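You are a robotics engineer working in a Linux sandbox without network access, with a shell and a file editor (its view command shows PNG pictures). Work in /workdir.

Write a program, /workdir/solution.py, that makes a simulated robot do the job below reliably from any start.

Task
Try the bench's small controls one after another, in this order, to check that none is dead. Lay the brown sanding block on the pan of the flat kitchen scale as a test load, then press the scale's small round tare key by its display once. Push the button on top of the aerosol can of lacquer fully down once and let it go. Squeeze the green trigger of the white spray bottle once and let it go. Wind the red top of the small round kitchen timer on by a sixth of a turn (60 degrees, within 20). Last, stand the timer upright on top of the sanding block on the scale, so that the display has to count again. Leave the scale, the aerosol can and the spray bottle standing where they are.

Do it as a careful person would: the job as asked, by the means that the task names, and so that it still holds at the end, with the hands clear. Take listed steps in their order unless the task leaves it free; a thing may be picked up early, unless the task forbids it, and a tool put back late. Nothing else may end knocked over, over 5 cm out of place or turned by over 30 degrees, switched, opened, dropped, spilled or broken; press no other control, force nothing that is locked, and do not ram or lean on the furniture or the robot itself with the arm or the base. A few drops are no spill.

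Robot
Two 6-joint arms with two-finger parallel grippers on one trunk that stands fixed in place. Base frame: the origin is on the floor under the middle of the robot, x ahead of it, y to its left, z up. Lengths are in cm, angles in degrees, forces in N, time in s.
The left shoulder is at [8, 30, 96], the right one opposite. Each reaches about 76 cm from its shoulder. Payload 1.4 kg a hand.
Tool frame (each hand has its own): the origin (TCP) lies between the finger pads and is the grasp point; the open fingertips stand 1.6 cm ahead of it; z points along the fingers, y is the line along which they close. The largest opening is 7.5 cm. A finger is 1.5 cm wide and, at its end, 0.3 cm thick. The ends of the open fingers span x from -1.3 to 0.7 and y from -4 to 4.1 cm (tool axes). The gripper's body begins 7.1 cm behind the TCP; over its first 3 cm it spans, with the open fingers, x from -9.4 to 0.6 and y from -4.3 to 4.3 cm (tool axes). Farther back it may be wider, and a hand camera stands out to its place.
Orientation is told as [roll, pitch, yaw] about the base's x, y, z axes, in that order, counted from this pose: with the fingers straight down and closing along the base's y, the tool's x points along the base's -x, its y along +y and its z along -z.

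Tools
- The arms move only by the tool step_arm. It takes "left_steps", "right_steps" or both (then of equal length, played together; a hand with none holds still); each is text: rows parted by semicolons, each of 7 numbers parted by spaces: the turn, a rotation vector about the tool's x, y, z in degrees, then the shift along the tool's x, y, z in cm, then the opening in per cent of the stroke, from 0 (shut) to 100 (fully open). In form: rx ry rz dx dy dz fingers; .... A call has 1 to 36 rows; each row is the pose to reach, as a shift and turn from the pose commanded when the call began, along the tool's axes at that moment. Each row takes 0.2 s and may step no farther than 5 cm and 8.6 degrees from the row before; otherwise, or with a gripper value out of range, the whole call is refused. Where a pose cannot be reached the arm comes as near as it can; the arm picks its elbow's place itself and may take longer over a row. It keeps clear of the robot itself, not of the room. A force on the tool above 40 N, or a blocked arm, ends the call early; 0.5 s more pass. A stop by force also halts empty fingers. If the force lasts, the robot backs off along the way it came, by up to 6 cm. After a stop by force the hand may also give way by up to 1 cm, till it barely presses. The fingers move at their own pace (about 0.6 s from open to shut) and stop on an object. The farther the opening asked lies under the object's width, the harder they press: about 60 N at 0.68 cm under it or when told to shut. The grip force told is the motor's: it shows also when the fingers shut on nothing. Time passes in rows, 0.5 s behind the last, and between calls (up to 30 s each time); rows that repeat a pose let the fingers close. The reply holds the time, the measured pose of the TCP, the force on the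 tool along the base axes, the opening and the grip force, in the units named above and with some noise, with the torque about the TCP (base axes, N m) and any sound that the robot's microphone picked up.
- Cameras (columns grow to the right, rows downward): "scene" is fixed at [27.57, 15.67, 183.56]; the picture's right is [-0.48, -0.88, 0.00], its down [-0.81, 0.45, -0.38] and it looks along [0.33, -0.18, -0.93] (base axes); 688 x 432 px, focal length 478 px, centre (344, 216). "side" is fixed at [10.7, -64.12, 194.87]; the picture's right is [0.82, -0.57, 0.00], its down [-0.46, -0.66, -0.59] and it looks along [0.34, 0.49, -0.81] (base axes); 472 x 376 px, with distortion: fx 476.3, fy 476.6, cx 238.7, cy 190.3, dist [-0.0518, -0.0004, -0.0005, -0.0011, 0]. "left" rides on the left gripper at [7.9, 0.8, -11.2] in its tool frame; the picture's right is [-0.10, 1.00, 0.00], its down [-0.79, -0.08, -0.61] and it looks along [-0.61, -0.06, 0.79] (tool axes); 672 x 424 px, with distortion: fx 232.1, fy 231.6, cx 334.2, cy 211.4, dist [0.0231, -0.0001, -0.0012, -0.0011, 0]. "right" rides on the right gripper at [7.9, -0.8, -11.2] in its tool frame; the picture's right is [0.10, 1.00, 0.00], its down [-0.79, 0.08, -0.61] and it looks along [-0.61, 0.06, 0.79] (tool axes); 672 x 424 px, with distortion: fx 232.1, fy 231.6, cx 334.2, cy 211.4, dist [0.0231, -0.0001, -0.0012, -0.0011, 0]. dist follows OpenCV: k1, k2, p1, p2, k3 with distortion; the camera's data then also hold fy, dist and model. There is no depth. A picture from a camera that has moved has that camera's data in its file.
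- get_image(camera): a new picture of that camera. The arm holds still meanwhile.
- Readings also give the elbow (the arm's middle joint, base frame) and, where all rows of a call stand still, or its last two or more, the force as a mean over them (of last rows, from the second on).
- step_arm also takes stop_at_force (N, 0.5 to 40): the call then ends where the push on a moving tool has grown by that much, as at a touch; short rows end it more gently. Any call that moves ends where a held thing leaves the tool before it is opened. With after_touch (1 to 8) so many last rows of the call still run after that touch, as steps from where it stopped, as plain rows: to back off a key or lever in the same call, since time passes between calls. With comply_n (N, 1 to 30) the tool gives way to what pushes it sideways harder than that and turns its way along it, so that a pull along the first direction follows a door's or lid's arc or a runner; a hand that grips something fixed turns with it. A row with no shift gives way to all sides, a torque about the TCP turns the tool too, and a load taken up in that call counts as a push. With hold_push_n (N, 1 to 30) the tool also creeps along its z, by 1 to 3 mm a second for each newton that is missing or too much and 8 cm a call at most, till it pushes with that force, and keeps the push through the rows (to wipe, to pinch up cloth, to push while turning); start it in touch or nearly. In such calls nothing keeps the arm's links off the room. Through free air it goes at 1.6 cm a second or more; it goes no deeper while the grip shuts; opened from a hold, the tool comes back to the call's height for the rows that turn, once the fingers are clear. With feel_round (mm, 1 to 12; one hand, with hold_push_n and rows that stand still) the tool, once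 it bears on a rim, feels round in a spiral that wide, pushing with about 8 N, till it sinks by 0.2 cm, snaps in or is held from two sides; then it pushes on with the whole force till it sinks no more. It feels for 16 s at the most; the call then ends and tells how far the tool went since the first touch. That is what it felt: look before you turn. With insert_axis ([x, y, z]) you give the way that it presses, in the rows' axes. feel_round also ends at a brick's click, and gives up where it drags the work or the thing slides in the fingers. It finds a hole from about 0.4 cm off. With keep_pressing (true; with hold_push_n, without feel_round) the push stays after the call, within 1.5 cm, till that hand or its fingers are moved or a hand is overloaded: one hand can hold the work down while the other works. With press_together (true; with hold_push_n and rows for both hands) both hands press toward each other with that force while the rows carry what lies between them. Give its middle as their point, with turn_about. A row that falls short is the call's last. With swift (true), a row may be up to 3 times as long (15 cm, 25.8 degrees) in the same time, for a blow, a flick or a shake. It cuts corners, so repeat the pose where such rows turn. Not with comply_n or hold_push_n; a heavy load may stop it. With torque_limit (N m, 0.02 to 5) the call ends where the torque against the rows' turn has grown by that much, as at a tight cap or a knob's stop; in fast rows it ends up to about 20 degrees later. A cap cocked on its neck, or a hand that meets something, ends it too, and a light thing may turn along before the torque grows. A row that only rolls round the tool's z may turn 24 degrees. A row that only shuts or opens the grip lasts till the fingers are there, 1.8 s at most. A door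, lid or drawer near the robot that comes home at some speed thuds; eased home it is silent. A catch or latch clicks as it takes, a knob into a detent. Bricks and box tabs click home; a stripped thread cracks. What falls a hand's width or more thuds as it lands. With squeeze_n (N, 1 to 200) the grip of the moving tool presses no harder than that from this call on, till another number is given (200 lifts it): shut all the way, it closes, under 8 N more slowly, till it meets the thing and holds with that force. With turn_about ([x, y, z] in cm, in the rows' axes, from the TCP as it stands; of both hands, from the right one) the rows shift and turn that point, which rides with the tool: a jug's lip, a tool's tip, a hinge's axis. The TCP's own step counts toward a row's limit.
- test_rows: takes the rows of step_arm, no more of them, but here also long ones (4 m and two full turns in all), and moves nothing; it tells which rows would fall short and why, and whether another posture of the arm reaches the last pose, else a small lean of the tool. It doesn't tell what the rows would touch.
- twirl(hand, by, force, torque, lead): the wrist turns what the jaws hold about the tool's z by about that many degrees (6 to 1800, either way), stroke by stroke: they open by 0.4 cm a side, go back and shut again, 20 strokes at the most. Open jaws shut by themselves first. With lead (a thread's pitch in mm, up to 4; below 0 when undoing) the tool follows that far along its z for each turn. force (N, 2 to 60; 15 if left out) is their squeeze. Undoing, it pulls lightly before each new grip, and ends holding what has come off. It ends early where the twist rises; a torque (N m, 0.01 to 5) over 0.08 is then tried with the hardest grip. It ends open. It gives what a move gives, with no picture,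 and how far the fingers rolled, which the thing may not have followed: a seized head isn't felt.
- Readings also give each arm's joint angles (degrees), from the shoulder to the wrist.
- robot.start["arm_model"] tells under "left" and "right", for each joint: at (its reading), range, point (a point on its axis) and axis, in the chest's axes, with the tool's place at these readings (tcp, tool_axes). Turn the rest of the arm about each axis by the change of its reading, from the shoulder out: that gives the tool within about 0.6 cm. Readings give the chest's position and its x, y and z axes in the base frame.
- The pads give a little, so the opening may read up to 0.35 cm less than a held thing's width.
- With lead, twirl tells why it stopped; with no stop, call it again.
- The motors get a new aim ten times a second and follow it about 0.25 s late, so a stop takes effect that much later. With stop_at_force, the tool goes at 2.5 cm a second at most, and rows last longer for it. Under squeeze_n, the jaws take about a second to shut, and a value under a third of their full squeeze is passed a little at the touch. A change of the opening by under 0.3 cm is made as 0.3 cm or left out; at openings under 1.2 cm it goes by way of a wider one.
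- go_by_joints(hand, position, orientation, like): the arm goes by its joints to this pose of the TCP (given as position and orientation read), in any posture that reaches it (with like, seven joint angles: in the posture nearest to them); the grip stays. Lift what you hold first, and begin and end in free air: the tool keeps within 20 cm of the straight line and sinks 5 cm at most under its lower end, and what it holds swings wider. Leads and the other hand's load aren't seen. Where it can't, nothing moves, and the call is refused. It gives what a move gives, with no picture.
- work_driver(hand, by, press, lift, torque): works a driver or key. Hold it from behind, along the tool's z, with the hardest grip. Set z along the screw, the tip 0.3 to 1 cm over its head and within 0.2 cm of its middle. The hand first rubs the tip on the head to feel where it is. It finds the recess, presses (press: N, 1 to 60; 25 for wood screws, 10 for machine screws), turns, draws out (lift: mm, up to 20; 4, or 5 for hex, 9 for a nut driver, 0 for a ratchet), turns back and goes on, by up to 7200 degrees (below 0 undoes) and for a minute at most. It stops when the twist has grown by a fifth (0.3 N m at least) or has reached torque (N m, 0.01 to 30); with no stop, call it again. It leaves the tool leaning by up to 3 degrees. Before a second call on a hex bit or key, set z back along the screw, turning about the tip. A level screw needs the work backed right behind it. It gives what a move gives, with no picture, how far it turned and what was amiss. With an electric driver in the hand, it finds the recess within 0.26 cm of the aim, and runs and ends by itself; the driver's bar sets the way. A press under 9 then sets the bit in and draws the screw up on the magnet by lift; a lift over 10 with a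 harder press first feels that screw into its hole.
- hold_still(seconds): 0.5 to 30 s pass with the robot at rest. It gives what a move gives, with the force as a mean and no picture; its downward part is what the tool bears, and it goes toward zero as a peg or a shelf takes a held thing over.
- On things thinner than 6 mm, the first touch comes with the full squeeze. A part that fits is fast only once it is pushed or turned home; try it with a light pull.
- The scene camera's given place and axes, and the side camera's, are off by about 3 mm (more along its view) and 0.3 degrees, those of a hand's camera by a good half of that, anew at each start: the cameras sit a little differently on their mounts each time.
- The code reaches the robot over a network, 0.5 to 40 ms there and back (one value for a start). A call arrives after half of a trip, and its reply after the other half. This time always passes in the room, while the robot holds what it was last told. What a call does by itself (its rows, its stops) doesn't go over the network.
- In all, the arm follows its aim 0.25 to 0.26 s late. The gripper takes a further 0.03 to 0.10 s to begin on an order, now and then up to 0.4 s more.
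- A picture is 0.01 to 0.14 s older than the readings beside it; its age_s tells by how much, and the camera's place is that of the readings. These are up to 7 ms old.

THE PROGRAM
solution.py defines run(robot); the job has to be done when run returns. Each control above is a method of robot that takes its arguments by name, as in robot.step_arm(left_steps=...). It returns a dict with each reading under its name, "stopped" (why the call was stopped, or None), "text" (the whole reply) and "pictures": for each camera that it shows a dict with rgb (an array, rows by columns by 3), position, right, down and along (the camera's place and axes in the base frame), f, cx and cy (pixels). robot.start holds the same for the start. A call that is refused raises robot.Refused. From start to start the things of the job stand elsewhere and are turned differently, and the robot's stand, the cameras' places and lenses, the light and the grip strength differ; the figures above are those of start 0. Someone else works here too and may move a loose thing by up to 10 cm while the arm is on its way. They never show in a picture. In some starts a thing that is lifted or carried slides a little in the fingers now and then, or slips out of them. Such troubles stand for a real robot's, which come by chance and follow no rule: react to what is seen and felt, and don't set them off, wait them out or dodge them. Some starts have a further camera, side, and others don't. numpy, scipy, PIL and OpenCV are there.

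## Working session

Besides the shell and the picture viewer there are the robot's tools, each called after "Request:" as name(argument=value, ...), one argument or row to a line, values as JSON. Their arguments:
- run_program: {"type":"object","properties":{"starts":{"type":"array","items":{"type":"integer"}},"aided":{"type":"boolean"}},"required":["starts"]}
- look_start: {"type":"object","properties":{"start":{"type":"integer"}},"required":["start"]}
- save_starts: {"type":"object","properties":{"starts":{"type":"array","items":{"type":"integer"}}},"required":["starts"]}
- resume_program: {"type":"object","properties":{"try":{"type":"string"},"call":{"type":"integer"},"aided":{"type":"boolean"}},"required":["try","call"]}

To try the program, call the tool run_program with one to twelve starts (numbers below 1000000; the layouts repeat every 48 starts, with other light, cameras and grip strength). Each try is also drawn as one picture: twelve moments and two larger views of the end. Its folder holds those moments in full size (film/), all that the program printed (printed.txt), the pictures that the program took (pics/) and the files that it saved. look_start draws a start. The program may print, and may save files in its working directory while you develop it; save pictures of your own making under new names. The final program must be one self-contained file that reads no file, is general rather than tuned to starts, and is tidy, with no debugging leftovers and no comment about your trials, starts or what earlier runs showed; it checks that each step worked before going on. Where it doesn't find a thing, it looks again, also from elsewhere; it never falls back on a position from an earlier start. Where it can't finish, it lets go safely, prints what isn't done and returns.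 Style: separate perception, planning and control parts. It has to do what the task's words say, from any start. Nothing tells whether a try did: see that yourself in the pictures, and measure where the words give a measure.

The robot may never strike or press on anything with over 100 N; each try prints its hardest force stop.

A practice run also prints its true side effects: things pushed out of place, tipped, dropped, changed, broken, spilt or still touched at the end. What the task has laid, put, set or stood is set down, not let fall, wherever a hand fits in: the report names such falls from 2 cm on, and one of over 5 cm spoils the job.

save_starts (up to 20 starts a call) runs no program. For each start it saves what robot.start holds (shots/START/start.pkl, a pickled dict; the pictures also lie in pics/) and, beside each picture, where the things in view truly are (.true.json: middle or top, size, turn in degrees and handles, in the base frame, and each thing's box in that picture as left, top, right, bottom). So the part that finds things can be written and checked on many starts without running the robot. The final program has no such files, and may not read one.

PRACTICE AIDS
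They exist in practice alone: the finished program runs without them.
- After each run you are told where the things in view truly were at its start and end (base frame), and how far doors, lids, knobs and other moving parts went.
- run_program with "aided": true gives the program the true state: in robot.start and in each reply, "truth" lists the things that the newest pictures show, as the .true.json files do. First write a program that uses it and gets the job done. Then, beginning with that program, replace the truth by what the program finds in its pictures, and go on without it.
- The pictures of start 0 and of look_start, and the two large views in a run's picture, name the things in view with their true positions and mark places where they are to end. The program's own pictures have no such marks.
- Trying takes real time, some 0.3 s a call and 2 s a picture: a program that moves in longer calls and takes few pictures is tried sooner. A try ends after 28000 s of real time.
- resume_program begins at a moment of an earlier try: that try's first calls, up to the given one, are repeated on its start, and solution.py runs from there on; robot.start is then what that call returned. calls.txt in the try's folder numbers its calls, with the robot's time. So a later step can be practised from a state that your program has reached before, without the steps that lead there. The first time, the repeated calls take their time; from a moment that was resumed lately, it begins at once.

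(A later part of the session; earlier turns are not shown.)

Request:
run_program(
  starts=[74,73,61,66,70],
  aided=true,
)

```text
start 74: the program ran to its end; ended at 252 s after 118 calls; force stops 0; side effects: none; picture: runs/041_start74/film.png
truly, at the start (base frame, cm): sanding block middle [55.4, 19.1, 81.5], turned 168.0 degrees; kitchen scale pan top [61.8, 5.0, 81.8], turned -90.0 degrees; kitchen scale tare button middle [51.4, -0.5, 81.9], slid to -0.0 (shut 0.0, open 0.2); lacquer spray button middle [70.0, -13.0, 99.2], slid to -0.0 (shut 0.0, open 0.3); spray bottle trigger middle [55.0, -24.9, 102.5], turned to -0.0 degrees (shut 0.0, open 20.0); dial middle [62.5, 37.8, 84.8], turned to 0.0 degrees (shut 0.0, open 355.0); kitchen timer middle [62.5, 37.8, 81.7], turned -147.0 degrees; rubber stamp middle [53.0, 30.0, 83.9], turned -90.0 degrees; spray bottle middle [55.0, -21.3, 93.5], turned 90.0 degrees; kitchen scale middle [60.0, 5.0, 80.9], turned -90.0 degrees; lacquer spray can middle [70.0, -13.0, 89.0], turned -90.0 degrees; middle table drawer middle [66.1, 55.0, 70.1], slid to 0.0 (shut 0.0, open 32.0); right table drawer middle [66.1, 4.5, 70.1], slid to 0.0 (shut 0.0, open 32.0)
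truly, at the end (base frame, cm): sanding block middle [55.4, 19.1, 81.5], turned 168.0 degrees; kitchen scale pan top [61.8, 5.0, 81.8], turned -90.0 degrees; kitchen scale tare button middle [51.4, -0.5, 81.9], slid to -0.0 (shut 0.0, open 0.2); lacquer spray button middle [70.1, -13.0, 99.2], slid to -0.0 (shut 0.0, open 0.3); spray bottle trigger middle [55.0, -24.9, 102.5], turned to -0.0 degrees (shut 0.0, open 20.0); dial middle [62.5, 37.8, 84.8], turned to 0.0 degrees (shut 0.0, open 355.0); kitchen timer middle [62.5, 37.8, 81.7], turned -147.0 degrees; lacquer spray can middle [70.1, -13.0, 89.0], turned -91.0 degrees; spray bottle middle [55.0, -21.3, 93.5], turned 90.0 degrees; kitchen scale middle [60.0, 5.0, 80.9], turned -90.0 degrees; rubber stamp middle [53.0, 30.0, 83.9], turned -90.0 degrees; right table drawer middle [66.1, 4.5, 70.1], slid to 0.0 (shut 0.0, open 32.0); black plaque middle [105.0, -9.9, 82.7], turned -92.0 degrees; drying batten middle [105.0, -22.0, 80.9], turned -93.0 degrees
truly, parts that move: kitchen scale tare button slides from 0 (shut) to 2 (open) mm: -0 at the start, -0 to -0 on the way, -0 at the end; lacquer spray button slides from 0 (shut) to 3 (open) mm: -0 at the start, -0 to -0 on the way, -0 at the end; spray bottle trigger turns from 0 (shut) to 20 (open) degrees: -0 at the start, -0 to -0 on the way, -0 at the end; dial turns from 0 (shut) to 355 (open) degrees: 0 at the start, 0 to 0 on the way, 0 at the end; middle table drawer slides from 0 (shut) to 320 (open) mm: 0 at the start, 0 to 0 on the way, 0 at the end; right table drawer slides from 0 (shut) to 320 (open) mm: 0 at the start, 0 to 0 on the way, 0 at the end
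right (71.8,-14.1,100.6 az-24 t87) z-1.5:1 z+1.5:1 y-1.5:1 y+1.5:1 z-2.5:1 z+2.5:1 y-2.5:1 y+2.5:1 z-3.5:1 z+3.5:1 y-3.5:1 y+3.5:1 z-4.5:1 z+4.5:1 y-4.5:1 y+4.5:1 z-6:1 z+6:1 y-6:1 y+6:1

start 73: the program ran to its end; ended at 239 s after 111 calls; force stops 0; side effects: none; picture: runs/041_start73/film.png
truly, at the start (base frame, cm): sanding block middle [53.1, 20.3, 81.5], turned 18.0 degrees; kitchen scale pan top [56.8, 5.0, 81.8], turned -90.0 degrees; kitchen scale tare button middle [46.4, -0.5, 81.9], slid to -0.0 (shut 0.0, open 0.2); lacquer spray button middle [65.0, -13.0, 99.2], slid to -0.0 (shut 0.0, open 0.3); spray bottle trigger middle [50.0, -24.9, 102.5], turned to -0.0 degrees (shut 0.0, open 20.0); dial middle [57.3, 32.3, 84.8], turned to 0.0 degrees (shut 0.0, open 355.0); kitchen timer middle [57.3, 32.3, 81.7], turned 19.0 degrees; rubber stamp middle [48.0, 30.0, 83.9], turned -90.0 degrees; spray bottle middle [50.0, -21.3, 93.5], turned 90.0 degrees; kitchen scale middle [55.0, 5.0, 80.9], turned -90.0 degrees; middle table drawer middle [61.1, 55.0, 70.1], slid to 0.0 (shut 0.0, open 32.0); right table drawer middle [61.1, 4.5, 70.1], slid to 0.0 (shut 0.0, open 32.0); lacquer spray can middle [65.0, -13.0, 89.0], turned -90.0 degrees
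truly, at the end (base frame, cm): sanding block middle [53.1, 20.3, 81.5], turned 18.0 degrees; kitchen scale pan top [56.8, 5.0, 81.8], turned -90.0 degrees; kitchen scale tare button middle [46.4, -0.5, 81.9], slid to -0.0 (shut 0.0, open 0.2); lacquer spray button middle [65.1, -13.0, 99.2], slid to -0.0 (shut 0.0, open 0.3); spray bottle trigger middle [50.0, -24.9, 102.5], turned to -0.0 degrees (shut 0.0, open 20.0); dial middle [57.3, 32.3, 84.8], turned to 0.0 degrees (shut 0.0, open 355.0); kitchen timer middle [57.3, 32.3, 81.7], turned 19.0 degrees; lacquer spray can middle [65.1, -13.0, 89.0], turned -91.0 degrees; spray bottle middle [50.0, -21.3, 93.5], turned 90.0 degrees; kitchen scale middle [55.0, 5.0, 80.9], turned -90.0 degrees; rubber stamp middle [48.0, 30.0, 83.9], turned -90.0 degrees; right table drawer middle [61.1, 4.5, 70.1], slid to 0.0 (shut 0.0, open 32.0); black plaque middle [100.0, -9.9, 82.7], turned -92.0 degrees; drying batten middle [100.0, -22.0, 80.9], turned -93.0 degrees
truly, parts that move: kitchen scale tare button slides from 0 (shut) to 2 (open) mm: -0 at the start, -0 to -0 on the way, -0 at the end; lacquer spray button slides from 0 (shut) to 3 (open) mm: -0 at the start, -0 to -0 on the way, -0 at the end; spray bottle trigger turns from 0 (shut) to 20 (open) degrees: -0 at the start, -0 to -0 on the way, -0 at the end; dial turns from 0 (shut) to 355 (open) degrees: 0 at the start, 0 to 0 on the way, 0 at the end; middle table drawer slides from 0 (shut) to 320 (open) mm: 0 at the start, 0 to 0 on the way, 0 at the end; right table drawer slides from 0 (shut) to 320 (open) mm: 0 at the start, 0 to 0 on the way, 0 at the end
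right (66.7,-14.1,100.6 az-25 t87) z-1.5:1 z+1.5:1 y-1.5:1 y+1.5:1 z-2.5:1 z+2.5:1 y-2.5:1 y+2.5:1 z-3.5:1 z+3.5:1 y-3.5:1 y+3.5:1 z-4.5:1 z+4.5:1 y-4.5:1 y+4.5:1 z-6:1 z+6:1 y-6:1 y+6:1

start 61: the program ran to its end; ended at 244 s after 111 calls; force stops 0; side effects: none; picture: runs/041_start61/film.png
truly, at the start (base frame, cm): sanding block middle [45.8, 10.2, 81.5], turned -172.0 degrees; kitchen scale pan top [51.8, -5.0, 81.8], turned -90.0 degrees; kitchen scale tare button middle [41.4, -10.5, 81.9], slid to -0.0 (shut 0.0, open 0.2); lacquer spray button middle [60.0, -23.0, 99.2], slid to -0.0 (shut 0.0, open 0.3); spray bottle trigger middle [45.0, -34.9, 102.5], turned to -0.0 degrees (shut 0.0, open 20.0); dial middle [58.4, 26.0, 84.8], turned to 0.0 degrees (shut 0.0, open 355.0); kitchen timer middle [58.4, 26.0, 81.7], turned -75.0 degrees; rubber stamp middle [43.0, 20.0, 83.9], turned -90.0 degrees; spray bottle middle [45.0, -31.3, 93.5], turned 90.0 degrees; middle table drawer middle [56.1, 45.0, 70.1], slid to 0.0 (shut 0.0, open 32.0); kitchen scale middle [50.0, -5.0, 80.9], turned -90.0 degrees; lacquer spray can middle [60.0, -23.0, 89.0], turned -90.0 degrees; right table drawer middle [56.1, -5.5, 70.1], slid to 0.0 (shut 0.0, open 32.0); paint can key middle [65.0, 54.8, 80.3], turned -78.0 degrees
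truly, at the end (base frame, cm): sanding block middle [45.8, 10.2, 81.5], turned -172.0 degrees; kitchen scale pan top [51.8, -5.0, 81.8], turned -90.0 degrees; kitchen scale tare button middle [41.4, -10.5, 81.9], slid to -0.0 (shut 0.0, open 0.2); lacquer spray button middle [60.1, -23.0, 99.2], slid to -0.0 (shut 0.0, open 0.3); spray bottle trigger middle [45.0, -34.9, 102.5], turned to -0.0 degrees (shut 0.0, open 20.0); dial middle [58.4, 26.0, 84.8], turned to 0.0 degrees (shut 0.0, open 355.0); kitchen timer middle [58.4, 26.0, 81.7], turned -75.0 degrees; lacquer spray can middle [60.1, -23.0, 89.0], turned -90.0 degrees; spray bottle middle [45.0, -31.3, 93.5], turned 90.0 degrees; kitchen scale middle [50.0, -5.0, 80.9], turned -90.0 degrees; rubber stamp middle [43.0, 20.0, 83.9], turned -90.0 degrees; right table drawer middle [56.1, -5.5, 70.1], slid to 0.0 (shut 0.0, open 32.0); black plaque middle [95.0, -19.9, 82.7], turned -92.0 degrees; drying batten middle [95.0, -32.0, 80.9], turned -93.0 degrees
truly, parts that move: kitchen scale tare button slides from 0 (shut) to 2 (open) mm: -0 at the start, -0 to -0 on the way, -0 at the end; lacquer spray button slides from 0 (shut) to 3 (open) mm: -0 at the start, -0 to -0 on the way, -0 at the end; spray bottle trigger turns from 0 (shut) to 20 (open) degrees: -0 at the start, -0 to -0 on the way, -0 at the end; dial turns from 0 (shut) to 355 (open) degrees: 0 at the start, 0 to 0 on the way, 0 at the end; middle table drawer slides from 0 (shut) to 320 (open) mm: 0 at the start, 0 to 0 on the way, 0 at the end; right table drawer slides from 0 (shut) to 320 (open) mm: 0 at the start, 0 to 0 on the way, 0 at the end
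right (61.9,-23.7,100.6 az-15 t87) z-1.5:1 z+1.5:1 y-1.5:1 y+1.5:1 z-2.5:1 z+2.5:1 y-2.5:1 y+2.5:1 z-3.5:1 z+3.5:1 y-3.5:1 y+3.5:1 z-4.5:1 z+4.5:1 y-4.5:1 y+4.5:1 z-6:1 z+6:1 y-6:1 y+6:1

start 66: the program ran to its end; ended at 242 s after 109 calls; force stops 0; side effects: none; picture: runs/041_start66/film.png
truly, at the start (base frame, cm): sanding block middle [48.0, 14.0, 81.5], turned -90.0 degrees; kitchen scale pan top [56.8, 0.0, 81.8], turned -90.0 degrees; kitchen scale tare button middle [46.4, -5.5, 81.9], slid to -0.0 (shut 0.0, open 0.2); lacquer spray button middle [65.0, -18.0, 99.2], slid to -0.0 (shut 0.0, open 0.3); spray bottle trigger middle [50.0, -29.9, 102.5], turned to -0.0 degrees (shut 0.0, open 20.0); dial middle [61.9, 24.5, 84.8], turned to 0.0 degrees (shut 0.0, open 355.0); kitchen timer middle [61.9, 24.5, 81.7], turned -72.0 degrees; rubber stamp middle [48.0, 25.0, 83.9], turned -90.0 degrees; spray bottle middle [50.0, -26.3, 93.5], turned 90.0 degrees; middle table drawer middle [61.1, 50.0, 70.1], slid to 0.0 (shut 0.0, open 32.0); kitchen scale middle [55.0, 0.0, 80.9], turned -90.0 degrees; lacquer spray can middle [65.0, -18.0, 89.0], turned -90.0 degrees; right table drawer middle [61.1, -0.5, 70.1], slid to 0.0 (shut 0.0, open 32.0); paint can key middle [70.0, 59.8, 80.3], turned -78.0 degrees
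truly, at the end (base frame, cm): sanding block middle [48.0, 14.0, 81.5], turned -90.0 degrees; kitchen scale pan top [56.8, 0.0, 81.8], turned -90.0 degrees; kitchen scale tare button middle [46.4, -5.5, 81.9], slid to -0.0 (shut 0.0, open 0.2); lacquer spray button middle [65.2, -18.0, 99.2], slid to -0.0 (shut 0.0, open 0.3); spray bottle trigger middle [50.0, -29.9, 102.5], turned to -0.0 degrees (shut 0.0, open 20.0); dial middle [61.9, 24.5, 84.8], turned to 0.0 degrees (shut 0.0, open 355.0); kitchen timer middle [61.9, 24.5, 81.7], turned -72.0 degrees; lacquer spray can middle [65.2, -18.0, 89.0], turned -92.0 degrees; spray bottle middle [50.0, -26.3, 93.5], turned 90.0 degrees; kitchen scale middle [55.0, 0.0, 80.9], turned -90.0 degrees; rubber stamp middle [48.0, 25.0, 83.9], turned -90.0 degrees; right table drawer middle [61.1, -0.5, 70.1], slid to 0.0 (shut 0.0, open 32.0); black plaque middle [100.0, -14.9, 82.7], turned -92.0 degrees
truly, parts that move: kitchen scale tare button slides from 0 (shut) to 2 (open) mm: -0 at the start, -0 to -0 on the way, -0 at the end; lacquer spray button slides from 0 (shut) to 3 (open) mm: -0 at the start, -0 to -0 on the way, -0 at the end; spray bottle trigger turns from 0 (shut) to 20 (open) degrees: -0 at the start, -0 to -0 on the way, -0 at the end; dial turns from 0 (shut) to 355 (open) degrees: 0 at the start, 0 to 0 on the way, 0 at the end; middle table drawer slides from 0 (shut) to 320 (open) mm: 0 at the start, 0 to 0 on the way, 0 at the end; right table drawer slides from 0 (shut) to 320 (open) mm: 0 at the start, 0 to 0 on the way, 0 at the end
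right (67.0,-18.5,100.6 az-16 t87) z-1.5:1 z+1.5:1 y-1.5:1 y+1.5:1 z-2.5:1 z+2.5:1 y-2.5:1 y+2.5:1 z-3.5:1 z+3.5:1 y-3.5:1 y+3.5:1 z-4.5:1 z+4.5:1 y-4.5:1 y+4.5:1 z-6:1 z+6:1 y-6:1 y+6:1

start 70: the program ran to its end; ended at 255 s after 117 calls; force stops 0; side effects: none; picture: runs/041_start70/film.png
truly, at the start (base frame, cm): sanding block middle [48.4, 9.5, 81.5], turned 8.0 degrees; kitchen scale pan top [61.8, -5.0, 81.8], turned -90.0 degrees; kitchen scale tare button middle [51.4, -10.5, 81.9], slid to -0.0 (shut 0.0, open 0.2); lacquer spray button middle [70.0, -23.0, 99.2], slid to -0.0 (shut 0.0, open 0.3); spray bottle trigger middle [55.0, -34.9, 102.5], turned to -0.0 degrees (shut 0.0, open 20.0); dial middle [67.2, 23.1, 84.8], turned to 0.0 degrees (shut 0.0, open 355.0); kitchen timer middle [67.2, 23.1, 81.7], turned -127.0 degrees; rubber stamp middle [53.0, 20.0, 83.9], turned -90.0 degrees; spray bottle middle [55.0, -31.3, 93.5], turned 90.0 degrees; middle table drawer middle [66.1, 45.0, 70.1], slid to 0.0 (shut 0.0, open 32.0); kitchen scale middle [60.0, -5.0, 80.9], turned -90.0 degrees; lacquer spray can middle [70.0, -23.0, 89.0], turned -90.0 degrees; paint can key middle [75.0, 54.8, 80.3], turned -78.0 degrees
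truly, at the end (base frame, cm): sanding block middle [48.4, 9.5, 81.5], turned 8.0 degrees; kitchen scale pan top [61.8, -5.0, 81.8], turned -90.0 degrees; kitchen scale tare button middle [51.4, -10.5, 81.9], slid to -0.0 (shut 0.0, open 0.2); lacquer spray button middle [70.3, -23.0, 99.2], slid to -0.0 (shut 0.0, open 0.3); spray bottle trigger middle [55.0, -34.9, 102.5], turned to -0.0 degrees (shut 0.0, open 20.0); dial middle [67.2, 23.1, 84.8], turned to 0.0 degrees (shut 0.0, open 355.0); kitchen timer middle [67.2, 23.1, 81.7], turned -127.0 degrees; lacquer spray can middle [70.3, -23.0, 89.0], turned -91.0 degrees; spray bottle middle [55.0, -31.3, 93.5], turned 90.0 degrees; kitchen scale middle [60.0, -5.0, 80.9], turned -90.0 degrees; rubber stamp middle [53.0, 20.0, 83.9], turned -90.0 degrees; right table drawer middle [66.1, -5.5, 70.1], slid to 0.0 (shut 0.0, open 32.0); black plaque middle [105.0, -19.9, 82.7], turned -92.0 degrees; drying batten middle [105.0, -32.0, 80.9], turned -93.0 degrees
truly, parts that move: kitchen scale tare button slides from 0 (shut) to 2 (open) mm: -0 at the start, -0 to -0 on the way, -0 at the end; lacquer spray button slides from 0 (shut) to 3 (open) mm: -0 at the start, -0 to -0 on the way, -0 at the end; spray bottle trigger turns from 0 (shut) to 20 (open) degrees: -0 at the start, -0 to -0 on the way, -0 at the end; dial turns from 0 (shut) to 355 (open) degrees: 0 at the start, 0 to 0 on the way, 0 at the end; middle table drawer slides from 0 (shut) to 320 (open) mm: 0 at the start, 0 to 0 on the way, 0 at the end; right table drawer slides from 0 (shut) to 320 (open) mm: 0 at the start, 0 to 0 on the way, 0 at the end
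right (72.0,-23.4,100.6 az-12 t87) z-1.5:1 z+1.5:1 y-1.5:1 y+1.5:1 z-2.5:1 z+2.5:1 y-2.5:1 y+2.5:1 z-3.5:1 z+3.5:1 y-3.5:1 y+3.5:1 z-4.5:1 z+4.5:1 y-4.5:1 y+4.5:1 z-6:1 z+6:1 y-6:1 y+6:1
```

```bash
cd /workdir; cat dev/ed.py; awk -v a=143 -v b=175 '{n=substr($2,2)+0} n>=a&&n<=b' runs/037_start74/out.txt | cut -c1-230
```

```text
def sub(f,*pairs):
    s=open('/workdir/'+f).read()
    for a,b in zip(pairs[::2],pairs[1::2]):
        assert s.count(a)>=1,(f,a); s=s.replace(a,b)
    open('/workdir/'+f,'w').write(s)
def span(f,a,b,new):
    s=open('/workdir/'+f).read(); i=s.index(a); j=s.index(b,i) if b else len(s)
    open('/workdir/'+f,'w').write(s[:i]+new+s[j:])
317.6 #143 follow l 2 (61.9,37.8,89.9 az-18 t46) lag [-0.1  0.1 -0.   0.2  0.1  0.2]
317.6 #143 set_fingers (7.5,) 7.48 T bl[62.2, 4.8, 83.3]|160,0 ti[61.8, 37.7, 81.7]|-23,0 65.4 -0.0 -0.0 -0.0
317.6 #144 view left sc0.39 ti0.73 ca0.71 st0.71 bl0.91 d=[ 0.2  0.   0.1  0.2 -0.6 -0.2]
317.6 #144 look ok ti(61.9,37.9,80.0|1)  T bl[62.2, 4.8, 83.3]|160,0 ti[61.8, 37.7, 81.7]|-23,0 65.4 -0.0 -0.0 -0.0
319.6 #145 follow l 1 (61.9,37.9,89.9 az-18 t46) lag [-0.  -0.   0.  -0.2  0.2  0. ]
319.6 #145 settle [-0.04 -0.    0.03 -0.17  0.16  0.02]
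323.1 #146 follow l 1 (61.9,37.9,83.4 az-18 t35) lag [-0.1  0.1  0.1  0.  -0.1  0. ]
323.1 #146 settle [-0.15  0.11  0.06  0.03 -0.14  0.  ]
323.1 #147 view left sc0.46 ti0.71 ca0.65 st0.69 bl0.59 d=[ 0.4  0.1 -0.2  0.1 -0.7  0.4]
323.1 #147 look ok ti(61.7,37.7,80.0|2)  T bl[62.2, 4.8, 83.3]|160,0 ti[61.8, 37.7, 81.7]|-23,0 64.9 -0.0 -0.0 -0.0
324.7 #148 settle [ 0.04  0.   -0.03  0.1  -0.16  0.03]
324.7 #149 view left ti0.71 ca0.64 st0.69 bl0.77 d=[ 0.2  0.1 -0.   0.2 -0.4  0.1]
324.7 #149 look ok ti(61.7,37.7,80.0|2)  T bl[62.2, 4.8, 83.3]|160,0 ti[61.8, 37.7, 81.7]|-23,0 64.7 -0.0 -0.0 -0.0
327.4 #150 set_fingers (0,) 6.12 T bl[62.2, 4.8, 83.3]|160,0 ti[61.8, 37.7, 81.7]|-23,0 64.6 -0.0 -0.0 -0.0
329.4 #151 follow l 1 (61.7,37.7,85.5 az-17 t35) lag [ 0.  -0.1 -0.3  0.1  0.3 -0. ]
329.4 #152 view left sc0.40 ca0.65 st0.66 bl0.97 ti0.63 d=[-0.4 -0.1 -0.3 -0.3  1.   0.1] load ti(61.6,37.5,81.3|2 lean1)
329.4 #152 look ok   T bl[62.2, 4.8, 83.3]|160,0 ti[61.8, 37.6, 83.2]|-23,0 64.6 -0.0 -0.0 -0.0
337.2 #153 follow l 2 (61.7,6.0,90.2 az-20 t34) lag [-0.  -0.   0.  -0.   0.1  0.1]
337.2 #153 settle [-0.04 -0.04  0.02 -0.01  0.1   0.11]
337.2 #154 view left sc0.95 ca0.70 bo0.66 bl0.01 ti0.66 d=[ 0.1  0.2  0.2  0.3 -0.2 -0.1] load ti(61.9,6.1,87.0|0)
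337.2 #155 view scene sc0.87 ca0.70 bo0.69 st0.85 bl0.00
337.2 #155 search block bl(57.1,6.6,81.8|160)
337.2 #155 look NO bl(57.1,6.6,81.8|160)  T bl[62.2, 4.8, 83.3]|160,0 ti[61.5, 6.3, 88.5]|-25,1 64.5 -0.0 -0.0 -0.0
337.2 #155 TROUBLE Failure('the block has not stayed on the scale') bl[62.2, 4.8, 83.3]|160,0 ti[61.5, 6.3, 88.5]|-25,1 64.5 -0.0 -0.0 -0.0
343.0 #156 follow l 2 (61.8,18.2,85.4 az-20 t34) lag [-0.2  0.1 -0.1 -0.1  0.1 -0.2]
345.8 #157 follow l 1 (61.6,18.2,83.0 az-20 t34) lag [ 0.   0.1  0.3 -0.1 -0.3  0. ]
347.9 #158 set_fingers (7.5,) 7.50 T bl[62.2, 4.8, 83.3]|160,0 ti[61.6, 18.0, 81.7]|-26,0 63.9 -0.0 -0.0 -0.0
351.6 #159 follow l 2 (61.6,18.2,89.5 az-20 t46) lag [-0.3 -0.1 -0.6  0.2  0.7  0. ]
351.6 #159 set_fingers (7.5,) 7.50 T bl[62.2, 4.8, 83.3]|160,0 ti[61.6, 18.0, 81.7]|-26,0 63.6 -0.0 -0.0 -0.0
356.9 #160 follow l 1 (32.0,36.0,108.0 az-22 t43) lag [-0.1 -0.2  0.   0.3 -0.2 -0.2]
356.9 #160 set_fingers (7.5,) 7.50 T bl[62.2, 4.8, 83.3]|160,0 ti[61.6, 18.0, 81.7]|-26,0 63.0 -0.0 -0.0 -0.0
356.9 #161 view scene sc0.94 ca0.70 bo0.68 st0.85 bl0.33 ti0.73
356.9 #162 view left sc0.89 ca0.93 bo0.65 st0.70 bl0.25 ti0.70 d=[ 0.  -0.1  0.1 -0.1 -0.3 -0.5]
356.9 #163 view right sc0.76 ca0.49 bo0.83 st0.75 bl0.35 ti0.90 d=[ 0.1 -0.1  0.2  0.4 -0.2 -0.8]
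356.9 #163 search block bl(62.4,4.7,81.8|158)
356.9 #163 search timer ti(61.9,18.0,80.0|0)
356.9 #163 survey sc(60.2,4.9,80.0|0) ca(70.3,-13.1,80.0|0) bo(55.3,-20.9,80.0|-1) st(53.1,30.1,80.0|0) bl(62.4,4.7,81.8|158) ti(61.9,18.0,80.0|0)
366.8 #164 follow l 1 (61.9,18.0,90.9 az-20 t51) lag [-0.2 -0.  -0.  -0.1 -0.1 -0.1]
366.8 #164 set_fingers (7.5,) 7.50 T bl[62.2, 4.8, 83.3]|160,0 ti[61.6, 18.0, 81.7]|-26,0 62.1 -0.0 -0.0 -0.0
366.8 #165 view left sc0.67 ca0.65 bl0.72 ti0.74 d=[-0.   0.1  0.   0.2  0.1  0.1]
366.8 #165 look ok ti(61.9,17.9,80.0|0)  T bl[62.2, 4.8, 83.3]|160,0 ti[61.6, 18.0, 81.7]|-26,0 62.1 -0.0 -0.0 -0.0
368.6 #166 follow l 1 (61.9,17.9,90.9 az-20 t51) lag [-0.2  0.1 -0.2 -0.   0.2  0.1]
372.5 #169 settle [-0.1  -0.06 -0.13  0.03  0.04 -0.04]
376.1 #170 follow l 1 (61.9,17.9,84.4 az-20 t40) lag [-0.2  0.  -0.   0.2 -0.1 -0.1]
376.1 #170 settle [-0.16  0.04 -0.    0.2  -0.06 -0.14]
376.1 #171 view left sc1.00 ca0.59 bl0.81 ti0.74 d=[ 0.1  0.  -0.   0.1 -0.1  0.1]
376.1 #171 look ok ti(61.9,17.8,80.0|0)  T bl[62.2, 4.8, 83.3]|160,0 ti[61.6, 18.0, 81.7]|-26,0 61.1 -0.0 -0.0 -0.0
378.8 #172 set_fingers (0,) 6.12 T bl[62.2, 4.8, 83.3]|160,0 ti[61.7, 18.0, 81.7]|-26,0 61.0 -0.0 -0.0 -0.0
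380.7 #173 follow l 1 (61.9,17.9,86.4 az-20 t40) lag [-0.2  0.1 -0.3  0.5  0.1 -0. ]
380.7 #174 view left sc0.97 ca0.61 bl0.81 ti0.56 d=[-0.   0.  -0.2  0.3  0.  -0.1] load ti(61.9,17.8,81.6|0)
380.7 #174 look ok   T bl[62.2, 4.8, 83.3]|160,0 ti[61.5, 18.0, 83.2]|-26,0 61.0 -0.0 -0.0 -0.0
385.6 #175 follow l 2 (62.1,5.1,91.1 az-21 t39) lag [-0.1 -0.   0.2 -0.1 -0.2  0.1]
385.6 #175 settle [-0.11 -0.02  0.24 -0.07 -0.16  0.08]
```

```bash
cd /workdir; cat src/e_eyes.py
```

```text
def dial_reading(view, place):
    """How far the timer's dial is wound past a numeral (0 to 60); None if its pointer is out of sight."""
    offsets = np.arange(-66, 67)
    angles = np.radians(bearing(transform(inverse(place), view.eye)) + offsets)
    ring = np.c_[np.cos(angles), np.sin(angles), 0 * angles]

    def marks(colour, radius, low, high, width):
        """How strongly marks of a colour show round the timer, between two heights."""
        points = transform(place, radius * ring + np.linspace(low, high, 7)[:, None, None] * UP)
        band = view.sample(COLOURS.index(colour), points).mean(axis=0)
        return gaussian_filter1d((band - minimum_filter1d(band, 21)) * view.shows(points).all(axis=0), width)

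    pointer = marks("red", 3.2, 2.3, 3.0, 1.5)
    at = offsets[np.argmax(pointer)]
    if pointer.max() < 0.15 or abs(at) > 59:
        return None
    ink = marks("dark", 3.05, 4.45, 4.9, 4) * np.cos(np.radians(offsets)) * (np.abs(offsets) < 55)
    return float(at - np.argmax(np.bincount(offsets % 60, ink))) % 60


class Dial:
    """How far the timer is wound, followed from reading to reading. At rest it has run down to zero."""

    RUN_DOWN = 0.1  # degrees a second

    def __init__(self):
        self.angle, self.time, self.is_known = 0.0, 0.0, False

    def read(self, view, place, time):
        """Takes a reading if the view gives one; since the last, the dial has had one stroke at most."""
        reading = dial_reading(view, place)
        if reading is not None:
            least = max(self.angle - self.RUN_DOWN * (time - self.time), 0) - 12
            self.angle, self.time, self.is_known = least + (reading - least) % 60, time, True


def within_reach(points):
    """Which points lie on the part of the bench that the job's things can be on."""
    from_shoulder = np.hypot(points[:, 0] - 8, np.abs(points[:, 1]) - 30)
    return (from_shoulder < 78) & (points[:, 0] > 28)


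def surface_under(points, places):
    """The height at which a thing would rest at these points."""
    heights = np.full(len(points), BENCH_TOP)
    for name in ("scale", "block"):
        if name in places:
            place = places[name]
            inside = distances(name, place, points * [1, 1, 0] + UP * (place[2, 3] + 1)) < 0
            heights[inside] = np.maximum(heights[inside], place[2, 3] + MODELS[name].prisms[0][6])
    return heights


def leanings(name, place, base, base_place):
    """Places near the given one in which a thing rests with one side up on the rim of a base."""
    _, _, half_x, half_y, _, _, height = MODELS[base].prisms[0]
    sides = np.array([base_place[:3, 0], -base_place[:3, 0], base_place[:3, 1], -base_place[:3, 1]])
    gaps = sides @ (place - base_place)[:3, 3] - [half_x, half_x, half_y, half_y]
    out, gap = sides[np.argmax(gaps)], gaps.max()
    flat = standing([*place[:2, 3], base_place[2, 3] + height], yaw_of(place))
    extent, rim = np.max(MODELS[name].edges[:, :3] @ flat[:3, :3].T @ out), flat[:3, 3] - gap * out
    slopes = np.arange(8, 42, 2.5)
    overhangs = height / np.sin(np.radians(slopes))
    return [turned(shifted(flat, (overhang - extent - gap) * out), slope * np.cross(UP, out), rim)
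            for slope, overhang in zip(slopes, overhangs)
            if extent - 1 < overhang < 2 * extent + 0.3 and abs(overhang - extent - gap) < 4]


def evidence(views, name, place, others):
    """How far views speak for (above zero) or against a thing at a place, and the place fitted to them."""
    total = 0.0
    for view in views:
        fitted = refine(view, {name: place}, RESTING, (5, 3), others)[0][name]
        contour = Contour(view, name, fitted, others)
        support = contour.support()
        total += support - 0.35 * contour.in_sight
        place = fitted if support > SURE else place
    return total, place


class Eyes:
    """Keeps the places of the things, and the arms' offsets, in step with what the cameras show."""

    def __init__(self, robot, hands):
        self.robot, self.hands = robot, hands
        self.places = {}
        self.fixed = [camera for camera in ("scene", "side") if camera in robot.start["pictures"]]
        self.mounts = {name: self.find_mount(name) for name in HANDS}

    def find_mount(self, name):
        """The camera's pose on a hand, from how it sees the open fingers."""
        picture, tool = self.robot.start["pictures"][name], read_pose(self.robot.start, name)
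        view = View(picture, camera_of(picture))
        refine(view, {"open fingers": tool}, FIXED, (10, 6, 4, 3, 3), camera_doubt=np.eye(6) * 0.17 ** 2)
        return inverse(tool) @ view.camera

    def view(self, camera):
        """A new view, its camera and the things that it bears out fitted to each other."""
        picture = self.robot.get_image(camera=camera)["pictures"][camera]
        balls = np.concatenate([hand.balls() for hand in self.hands.values()])
        hand = self.hands.get(camera)
        if hand is None:
            view = View(picture, camera_of(picture), balls)
            self.register(view, np.diag([0.4, 0.4, 0.6, 0.3, 0.3, 0.3]) ** 2, view.eye)
            return view
        hand.arm.age()
        view = View(picture, hand.pose @ self.mounts[camera], balls)
        if hand.load:
            self.fit_load(view, hand)
        self.locate(hand, view)
        return view

    def locate(self, hand, view, enough=SURE):
        """Corrects an arm's offsets by where its camera must have been for this view."""
        view.camera = hand.pose @ self.mounts[hand.name]
        doubt = self.register(view, hand.arm.pose_doubt(hand.posture), hand.pose[:3, 3], enough)
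        if doubt is not None:
            hand.arm.learn(hand.reading, view.camera @ inverse(self.mounts[hand.name]), doubt)

    def occluders(self):
        return {**self.places, **{hand.load.name: hand.pose @ hand.load.place
                                  for hand in self.hands.values() if hand.load}}

    def register(self, view, doubt, pivot, enough=SURE):
        """Fits a view to the known things. Gives the doubt that remains, or None if none is borne out."""
        start, others = view.camera, self.occluders()
        chosen = {name: place for name, place in self.places.items()
                  if Contour(view, name, place, others).in_sight > 0.6}
        while chosen:
            change = likeliest_change(view, chosen, others, doubt, pivot)
            fitted, remaining = refine(view, chosen, RESTING, (8, 5, 3, 3), others, doubt, pivot, change)
            support = {name: Contour(view, name, place, others).support() for name, place in fitted.items()}
            worst = min(support, key=support.get)
            if support[worst] > LOST and max(support.values()) > enough:
                for name in fitted:
                    if support[name] > SURE:
                        self.put(name, fitted[name])
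                return remaining
            del chosen[worst]
            view.camera = start
        return None

    def bases(self, name):
        """The places of the things that this one may rest on."""
        return {other: place for other, place in self.places.items() if name in CARRIED.get(other, ())}

    def put(self, name, place):
        """Notes a place; an upright thing is taken to rest flat on what lies under it."""
        if is_upright(place):
            place = standing([*place[:2, 3], surface_under(place[None, :3, 3], self.bases(name))[0]], yaw_of(place))
        self.places[name] = place

    def fit_load(self, view, hand):
        """Finds how far the held thing has slid down between the fingers, and tipped about them."""
        load, tool, fits = hand.load, hand.pose, []
        for slide, tip in itertools.product(np.arange(0, 4, 0.7), (0, -12, 12)):
            guess = turned(shifted(tool @ load.place, -slide * UP), tip * tool[:3, 1], tool[:3, 3])
            place = refine(view, {load.name: guess}, LOOSE, (10, 6, 4, 3))[0][load.name]
            doubt = 0.15 * (slide > 0) + 0.012 * abs(tip)
            fits.append((Contour(view, load.name, place).support() - doubt, place))
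        support, place = max(fits, key=lambda fit: fit[0])
        if support > 0.3 and travel(tool @ load.place, place) > 1.2:
            load.slide += (tool @ load.place - place)[2, 3]
            load.place = inverse(tool) @ place

    def search(self, name, views):
        """Looks for a thing all over the views, and notes the place that they bear out best."""
        others = {other: place for other, place in self.occluders().items() if other != name}
        bases, last = self.bases(name), self.places.get(name)
        middle = [55.0, 0.0] if last is None else last[:2, 3]
        heights = {BENCH_TOP, *(place[2, 3] + MODELS[base].prisms[0][6] for base, place in bases.items())}

        def finds(attitude):
            for view, height in itertools.product(views, heights):
                def allowed(points):
                    return within_reach(points) & (np.abs(surface_under(points, bases) - height) < 0.1)
                yield find(view, name, attitude, np.r_[middle, height], allowed, others)

        def best(guesses):
            weighed = [evidence(views, name, guess, others) for guess in guesses if guess is not None]
            return max(weighed, key=lambda pair: pair[0], default=(0, None))

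        weight, place = best([last, *finds(pose())])
        if last is not None and bases:  # it may have fallen
            fallen = [guess for base in bases for guess in leanings(name, place, base, bases[base])]
            fallen_weight, fallen_place = best([*fallen, *(finds(LYING[name]) if name in LYING else ())])
            if fallen_weight > weight + 0.2:
                weight, place = fallen_weight, fallen_place
        if weight > 0.15:
            self.put(name, place)
        return weight > 0.15

    def survey(self, cameras):
        """Searches these cameras' views for the things that may have moved. Gives the needed ones not found."""
        views, unsure = [], THINGS
        for camera in cameras:
            views.append(self.view(camera))
            if not self.places or camera == cameras[-1]:
                unsure = [name for name in THINGS if name not in self.places or name in SEATS
                          or evidence(views, name, self.places[name], self.places)[0] < 0.6]
                unsure = [name for name in unsure if not self.search(name, views)]
        return NEEDED.intersection(unsure)

    def look(self, hand, name):
        """Gives a view from a hand if it shows the thing, and no other thing has moved."""
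        view, others = self.view(hand.name), self.occluders()
        contours = {other: Contour(view, other, place, others) for other, place in self.places.items()}
        missing = [other for other, contour in contours.items() if contour.support() < (
            LOST if other == name else 0.25 * (contour.in_sight == 1))]
        if not missing:
            return view
        before, views = dict(self.places), [view, *map(self.view, self.fixed)]
        found = {other: self.search(other, views) for other in missing}
        if any(travel(before[other], self.places[other]) > 1.5 for other in missing):
            return None
        if name not in missing:
            return view
        hand.arm.doubt *= 4
        if found[name]:  # it has not moved, so the hand is not where it is read
            self.locate(hand, view, LOST)
        return view if Contour(view, name, self.places[name], self.occluders()).support() > LOST else None
```

```bash
cd /workdir; cat src/d_perc.py
```

```text
# =============================================================================
# Perception
# =============================================================================

# Doubts of a pose: standard deviations of its shift along and its turn about the base axes.
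FIXED = np.full(6, 1e-4)
RESTING = np.array([0.3, 0.3, 0.03, 0.1, 0.1, 2.0])
LOOSE = np.array([0.3, 0.3, 0.3, 1.5, 1.5, 1.5])
SURE, LOST = 0.6, 0.45  # support of a thing that is taken as seen, and as gone


def ramp(value, low, high):
    return np.clip((value - low) / (high - low), 0, 1)


def colour_maps(rgb):
    """For each of COLOURS, how strongly each pixel shows it; the last two follow the brightness."""
    image = cv2.GaussianBlur(rgb.astype(np.float32), (0, 0), 0.6)
    pixels = image[::3, ::3].reshape(-1, 3)
    pixels = pixels[(pixels.max(1) < 250) & (pixels.min(1) > 0.7 * pixels.max(1))]
    white = np.median(pixels[pixels.sum(1) >= np.median(pixels.sum(1))], axis=0)
    red, green, blue = np.moveaxis(image / white, -1, 0)
    grey = (red + green + blue) / 3 + 0.06
    around = cv2.morphologyEx(grey, cv2.MORPH_CLOSE, np.ones((61, 61), np.uint8))
    return np.stack([
        ramp(np.minimum(green - blue, 2 * (red - green)) / grey, 0.06, 0.30),
        ramp((red - 2 * green + blue) / grey, 0.15, 0.75) * ramp((red - blue) / grey, 0.0, 0.2),
        ramp((np.minimum(green, 1.2 * blue) - red) / grey, 0.12, 0.50),
        ramp((green - (red + blue) / 2) / grey, 0.015, 0.085),
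        ramp(1 - grey / around, 0.1, 0.55),
        -3 * np.sqrt(grey), 5 * np.sqrt(grey)]).astype(np.float32)


def camera_of(picture):
    axes = np.array([picture["right"], picture["down"], picture["along"]], float).T
    return pose(picture["position"], Rotation.from_matrix(axes).as_matrix())


class View:
    """A picture, its camera's pose, and the robot's balls (centre, radius) that hide things in it."""

    def __init__(self, picture, camera, balls=np.empty((0, 4))):
        self.maps = colour_maps(picture["rgb"])
        self.camera = camera
        self.focal = np.array([picture["f"], picture.get("fy", picture["f"])])
        self.centre = np.array([picture["cx"], picture["cy"]])
        self.distortion = np.array(picture.get("dist", np.zeros(5)), float)
        balls = balls[np.linalg.norm(balls[:, :3] - self.eye, axis=1) > balls[:, 3] + 2]
        self.balls = np.c_[transform(inverse(camera), balls[:, :3]), balls[:, 3] + 0.15]

    @property
    def eye(self):
        return self.camera[:3, 3]

    def project(self, points):
        local = (points - self.eye) @ self.camera[:3, :3]
        depth = np.maximum(local[..., 2], 1e-3)
        x, y = np.clip(local[..., 0] / depth, -3, 3), np.clip(local[..., 1] / depth, -3, 3)
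        k1, k2, p1, p2, k3 = self.distortion
        r2 = x * x + y * y
        gain = 1 + r2 * (k1 + r2 * (k2 + r2 * k3))
        bent = np.stack([x * gain + 2 * p1 * x * y + p2 * (r2 + 2 * x * x),
                         y * gain + 2 * p2 * x * y + p1 * (r2 + 2 * y * y)], -1)
        return np.where(r2[..., None] < 4, bent * self.focal + self.centre, -1e3)

    def at_height(self, pixels, z):
        """Where the rays through pixels meet a level plane; far away if they never do."""
        flat = cv2.undistortPoints(((pixels - self.centre) / self.focal)[None], np.eye(3), self.distortion)
        rays = np.c_[flat.reshape(-1, 2), np.ones(len(pixels))] @ self.camera[:3, :3].T
        reach = (z - self.eye[2]) / rays[:, 2:]
        return self.eye + np.where(reach > 0, reach, 1e4) * rays

    def shows(self, points):
        """Which points lie in the picture and not behind the robot."""
        pixels = self.project(points)
        inside = np.all((pixels > 3) & (pixels < np.array(self.maps.shape[:0:-1]) - 4), axis=-1)
        local = (points - self.eye) @ self.camera[:3, :3]
        along = unit(local) @ self.balls[:, :3].T
        aside = dot(self.balls[:, :3], self.balls[:, :3]) - along ** 2
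        before = (along > 0) & (along < np.linalg.norm(local, axis=-1, keepdims=True))
        return inside & ~np.any(before & (aside < self.balls[:, 3] ** 2), axis=-1)

    def sample(self, colour, points):
        """The colour maps (an index into COLOURS for each point) read at the points."""
        pixels = np.clip(self.project(points), 0, np.array(self.maps.shape[:0:-1]) - 1.001)
        u, v = np.moveaxis(pixels.astype(int), -1, 0)
        a, b = np.moveaxis(pixels % 1, -1, 0)
        maps = self.maps
        return ((maps[colour, v, u] * (1 - a) + maps[colour, v, u + 1] * a) * (1 - b)
                + (maps[colour, v + 1, u] * (1 - a) + maps[colour, v + 1, u + 1] * a) * b)


class Contour:
    """The edges that a thing at a place would show in a view, with other things about it."""

    def __init__(self, view, name, place, others=None):
        self.view = view
        edges = MODELS[name].edges
        sight = transform(inverse(place), view.eye) - edges[:, :3]
        facing, neighbour_facing = dot(edges[:, 6:9], sight) > 0, dot(edges[:, 9:12], sight) > 0
        chosen = facing & (~neighbour_facing | (edges[:, 17] > 0))
        edges, sight = edges[chosen], sight[chosen]
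        own_rays = edges[:, None, :3] + unit(sight)[:, None] * np.arange(1, 10, 1.5)[:, None]
        edges = edges[distances(name, np.eye(4), own_rays).min(1) > -0.35]

        points = transform(place, edges[:, :3])
        sight = points - view.eye
        across = np.cross(edges[:, 3:6] @ place[:3, :3].T, unit(sight))
        across *= np.sign(dot(across, edges[:, 12:15] @ place[:3, :3].T))[:, None]
        pixel = np.linalg.norm(sight, axis=1) / view.focal[0]
        pixel *= (unit(sight) @ view.camera[:3, 2]).clip(0.4) ** 1.5
        length = edges[:, 15] * np.linalg.norm(across, axis=1) / pixel

        seen = view.shows(points)
        for other, other_place in (others or {}).items():
            if other != name:
                rays = points[seen, None] - sight[seen, None] * np.geomspace(0.015, 0.8, 18)[:, None]
                seen[seen] = distances(other, other_place, rays, 0).min(1) >= 0
        self.in_sight = min(1.0, length[seen].sum() / min(length.sum() / 3 + 1e-9, 300))  # 1: enough to judge by
        self.points, self.outward = points[seen], unit(across[seen])
        self.pixel, self.length = pixel[seen], length[seen]
        self.colour = edges[seen, 16].astype(int)
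        self.plain = self.colour == COLOURS.index("plain")

    def weights(self):
        """The points' shares of the contour, each colour in sight counting alike."""
        totals = np.bincount(self.colour, self.length, len(COLOURS))
        weights = self.length / np.maximum(totals[self.colour], 30.0)
        return weights / max(weights.sum(), 1.0)

    def contrast(self, gap, moved):
        """For each set of moved points, how much more colour lies gap pixels inside than outside."""
        step = self.outward * (gap * self.pixel)[:, None]
        fall = self.view.sample(self.colour, moved - step) - self.view.sample(self.colour, moved + step)
        return np.where(self.plain, np.abs(fall), fall).clip(0, 0.8) @ self.weights()

    def search(self, reach):
        """Offset (pixels, outward) and strength of the likeliest edge near each point."""
        offsets = np.arange(-reach - 3, reach + 4.0)
        steps = offsets[None, :, None] * (self.outward * self.pixel[:, None])[:, None]
        line = self.view.sample(self.colour[:, None], self.points[:, None] + steps)
        fall = 0.6 * (line[:, 1:-3] - line[:, 3:-1]) + 0.4 * (line[:, :-4] - line[:, 4:])
        fall = np.where(self.plain[:, None], np.abs(fall), fall)
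        offsets, before, here, after = offsets[3:-3], fall[:, :-2], fall[:, 1:-1], fall[:, 2:]
        peaks = np.where((here >= before) & (here > after), here.clip(0, 0.8), 0)
        best = np.argmax(peaks * np.exp(-0.5 * (offsets / reach) ** 2), axis=1)
        pick = np.arange(len(best)), best
        bend = np.minimum(before[pick] - 2 * here[pick] + after[pick], -1e-6)
        fine = np.clip(0.5 * (before[pick] - after[pick]) / bend, -0.5, 0.5)
        return offsets[best] + fine, ramp(peaks[pick], 0.08, 0.3)

    def support(self):
        """The share of the contour that the picture bears out; less where little of it is in sight."""
        offset, strength = self.search(3)
        slack = np.maximum(1.0, 0.08 / self.pixel)
        borne_out = (strength * ramp(-np.abs(offset) / slack, -2.5, -1.2)) @ self.weights()
        return float(borne_out * self.in_sight)


def levers(contour, about):
    """By how many pixels the edges move outward for a change of pose about a point."""
    turning = np.radians(np.cross(contour.points - about, contour.outward))
    return np.c_[contour.outward, turning] / contour.pixel[:, None]


def refine(view, places, doubt, reaches, others=None, camera_doubt=np.diag(FIXED ** 2), pivot=None,
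           camera_change=np.zeros(6)):
    """Fits the things' places, and within camera_doubt (a covariance) the camera, to a view's edges.

    A thing that rests askew is taken as loose. The view's camera is corrected, turning about the pivot and
    beginning from camera_change. Gives the fitted places and the camera's covariance that remains.
    """
    start = view.camera
    pivot = view.eye if pivot is None else pivot
    doubts = [LOOSE if doubt is RESTING and not is_upright(place) else doubt for place in places.values()]
    prior = block_diag(np.linalg.inv(camera_doubt), *[np.diag(each ** -2.0) for each in doubts])
    change, information = np.r_[camera_change, np.zeros(6 * len(places))], prior
    fitted, view.camera = dict(places), nudged(start, camera_change, pivot)
    for reach in reaches if places else ():
        rows, offsets, weights = [], [], []
        for k, name in enumerate(places, 1):
            contour = Contour(view, name, fitted[name], others)
            offset, strength = contour.search(reach)
            row = np.zeros((len(offset), len(prior)))
            row[:, :6] = -levers(contour, pivot + change[:3])
            row[:, 6 * k:6 * k + 6] = levers(contour, fitted[name][:3, 3])
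            rows.append(row)
            offsets.append(offset)
            weights.append(strength * contour.length * np.where(contour.plain, 0.03, 0.12))
        rows, offsets, weights = map(np.concatenate, (rows, offsets, weights))
        step = np.zeros(len(prior))
        for tolerance in np.geomspace(reach, max(reach / 3, 1.2), 5):
            weighted = rows.T * weights / (1 + ((offsets - rows @ step) / tolerance) ** 2) ** 2
            information = weighted @ rows + prior
            step = np.linalg.solve(information, weighted @ offsets - prior @ change)
        change += step
        view.camera = nudged(start, change[:6], pivot)
        fitted = {name: nudged(places[name], change[6 * k:6 * k + 6], places[name][:3, 3])
                  for k, name in enumerate(places, 1)}
    return fitted, np.linalg.inv(information)[:6, :6]


def likeliest_change(view, places, others, doubt, pivot):
    """Tries many changes of the camera's pose, drawn from its doubt, for the best fit of the contours."""
    contours = [Contour(view, name, place, others) for name, place in places.items()]
    draws = np.random.default_rng(0).standard_normal((700, 6))
    draws[0] = 0
    root, best = np.linalg.cholesky(doubt), np.zeros(6)
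    for spread, gap in ((1.3, 6), (0.5, 4), (0.2, 3)):
        trials = best + spread * draws
        changes = trials @ root.T
        turns = rotation(changes[:, 3:])
        score = -0.15 * dot(trials, trials)
        for contour in contours:
            moved = (contour.points - pivot - changes[:, None, :3]) @ turns + pivot
            score += contour.contrast(gap, moved) * np.sqrt(contour.length.sum())
        best = trials[np.argmax(score)]
    return root @ best


def patches(view, colour, width, height, middle, allowed):
    """Allowed places at a height where the view shows patches of a colour, about as wide as given."""
    size = width * view.focal[0] / max(np.linalg.norm([*middle[:2], height] - view.eye), 12)
    strength = view.maps[COLOURS.index(colour)]
    blob = cv2.GaussianBlur(strength, (0, 0), size / 4) - 0.6 * cv2.GaussianBlur(strength, (0, 0), size * 0.7)
    peaks = (blob == cv2.dilate(blob, np.ones((int(size / 2) | 3,) * 2))) & (blob > 0.08)
    if not peaks.any():
        return []
    points = view.at_height(np.argwhere(peaks)[np.argsort(-blob[peaks]), ::-1], height)
    return points[allowed(points) & view.shows(points)][:10]


def find(view, name, attitude, middle, allowed, others):
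    """Searches a view for a thing that rests in an attitude, level with middle. Gives its likeliest place."""
    model = MODELS[name]
    yaws = np.arange(0, max(model.symmetry, 1) if is_upright(attitude) else 360, 12)
    guesses = []
    for colour, mark, width in model.marks:
        mark = transform(attitude, mark)
        steps = np.linspace(-1, 1, 7) * max(1.0, width / 2)
        shifts = np.array(list(itertools.product(steps, steps, [0])))
        for point in patches(view, colour, width, middle[2] + mark[2], middle, allowed):
            if not model.symmetry and colour == "teal":
                point = point + 2.5 * unit((point - view.eye) * [1, 1, 0])  # the band is seen on the near side
            for yaw in yaws:
                place = standing(point, yaw) @ shifted(attitude, -mark)
                contour = Contour(view, name, place)
                if contour.in_sight > 0.75:
                    gap = max(2.5, 0.7 * (steps[1] - steps[0]) / np.median(contour.pixel))
                    scores = contour.contrast(gap, contour.points + shifts[:, None])
                    guesses.append((scores.max(), shifted(place, shifts[np.argmax(scores)]), int(gap)))
    results = [(0.0, None)]
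    for _, place, gap in sorted(guesses, key=lambda guess: -guess[0])[:10]:
        for free, reaches in (([2, 2, 0, 0, 0, 12], (2 * gap + 2, gap + 2)), (0, (4, 3))):
            place = refine(view, {name: place}, np.maximum(RESTING, free), reaches)[0][name]
        overlap = [distances(other, at, transform(place, [0, 0, 1.0])) for other, at in others.items()
                   if other != name]
        if min(overlap, default=1) > 0 and allowed(place[None, :3, 3])[0]:
            results.append((Contour(view, name, place, others).support(), place))
    return max(results, key=lambda result: result[0])[1]
```

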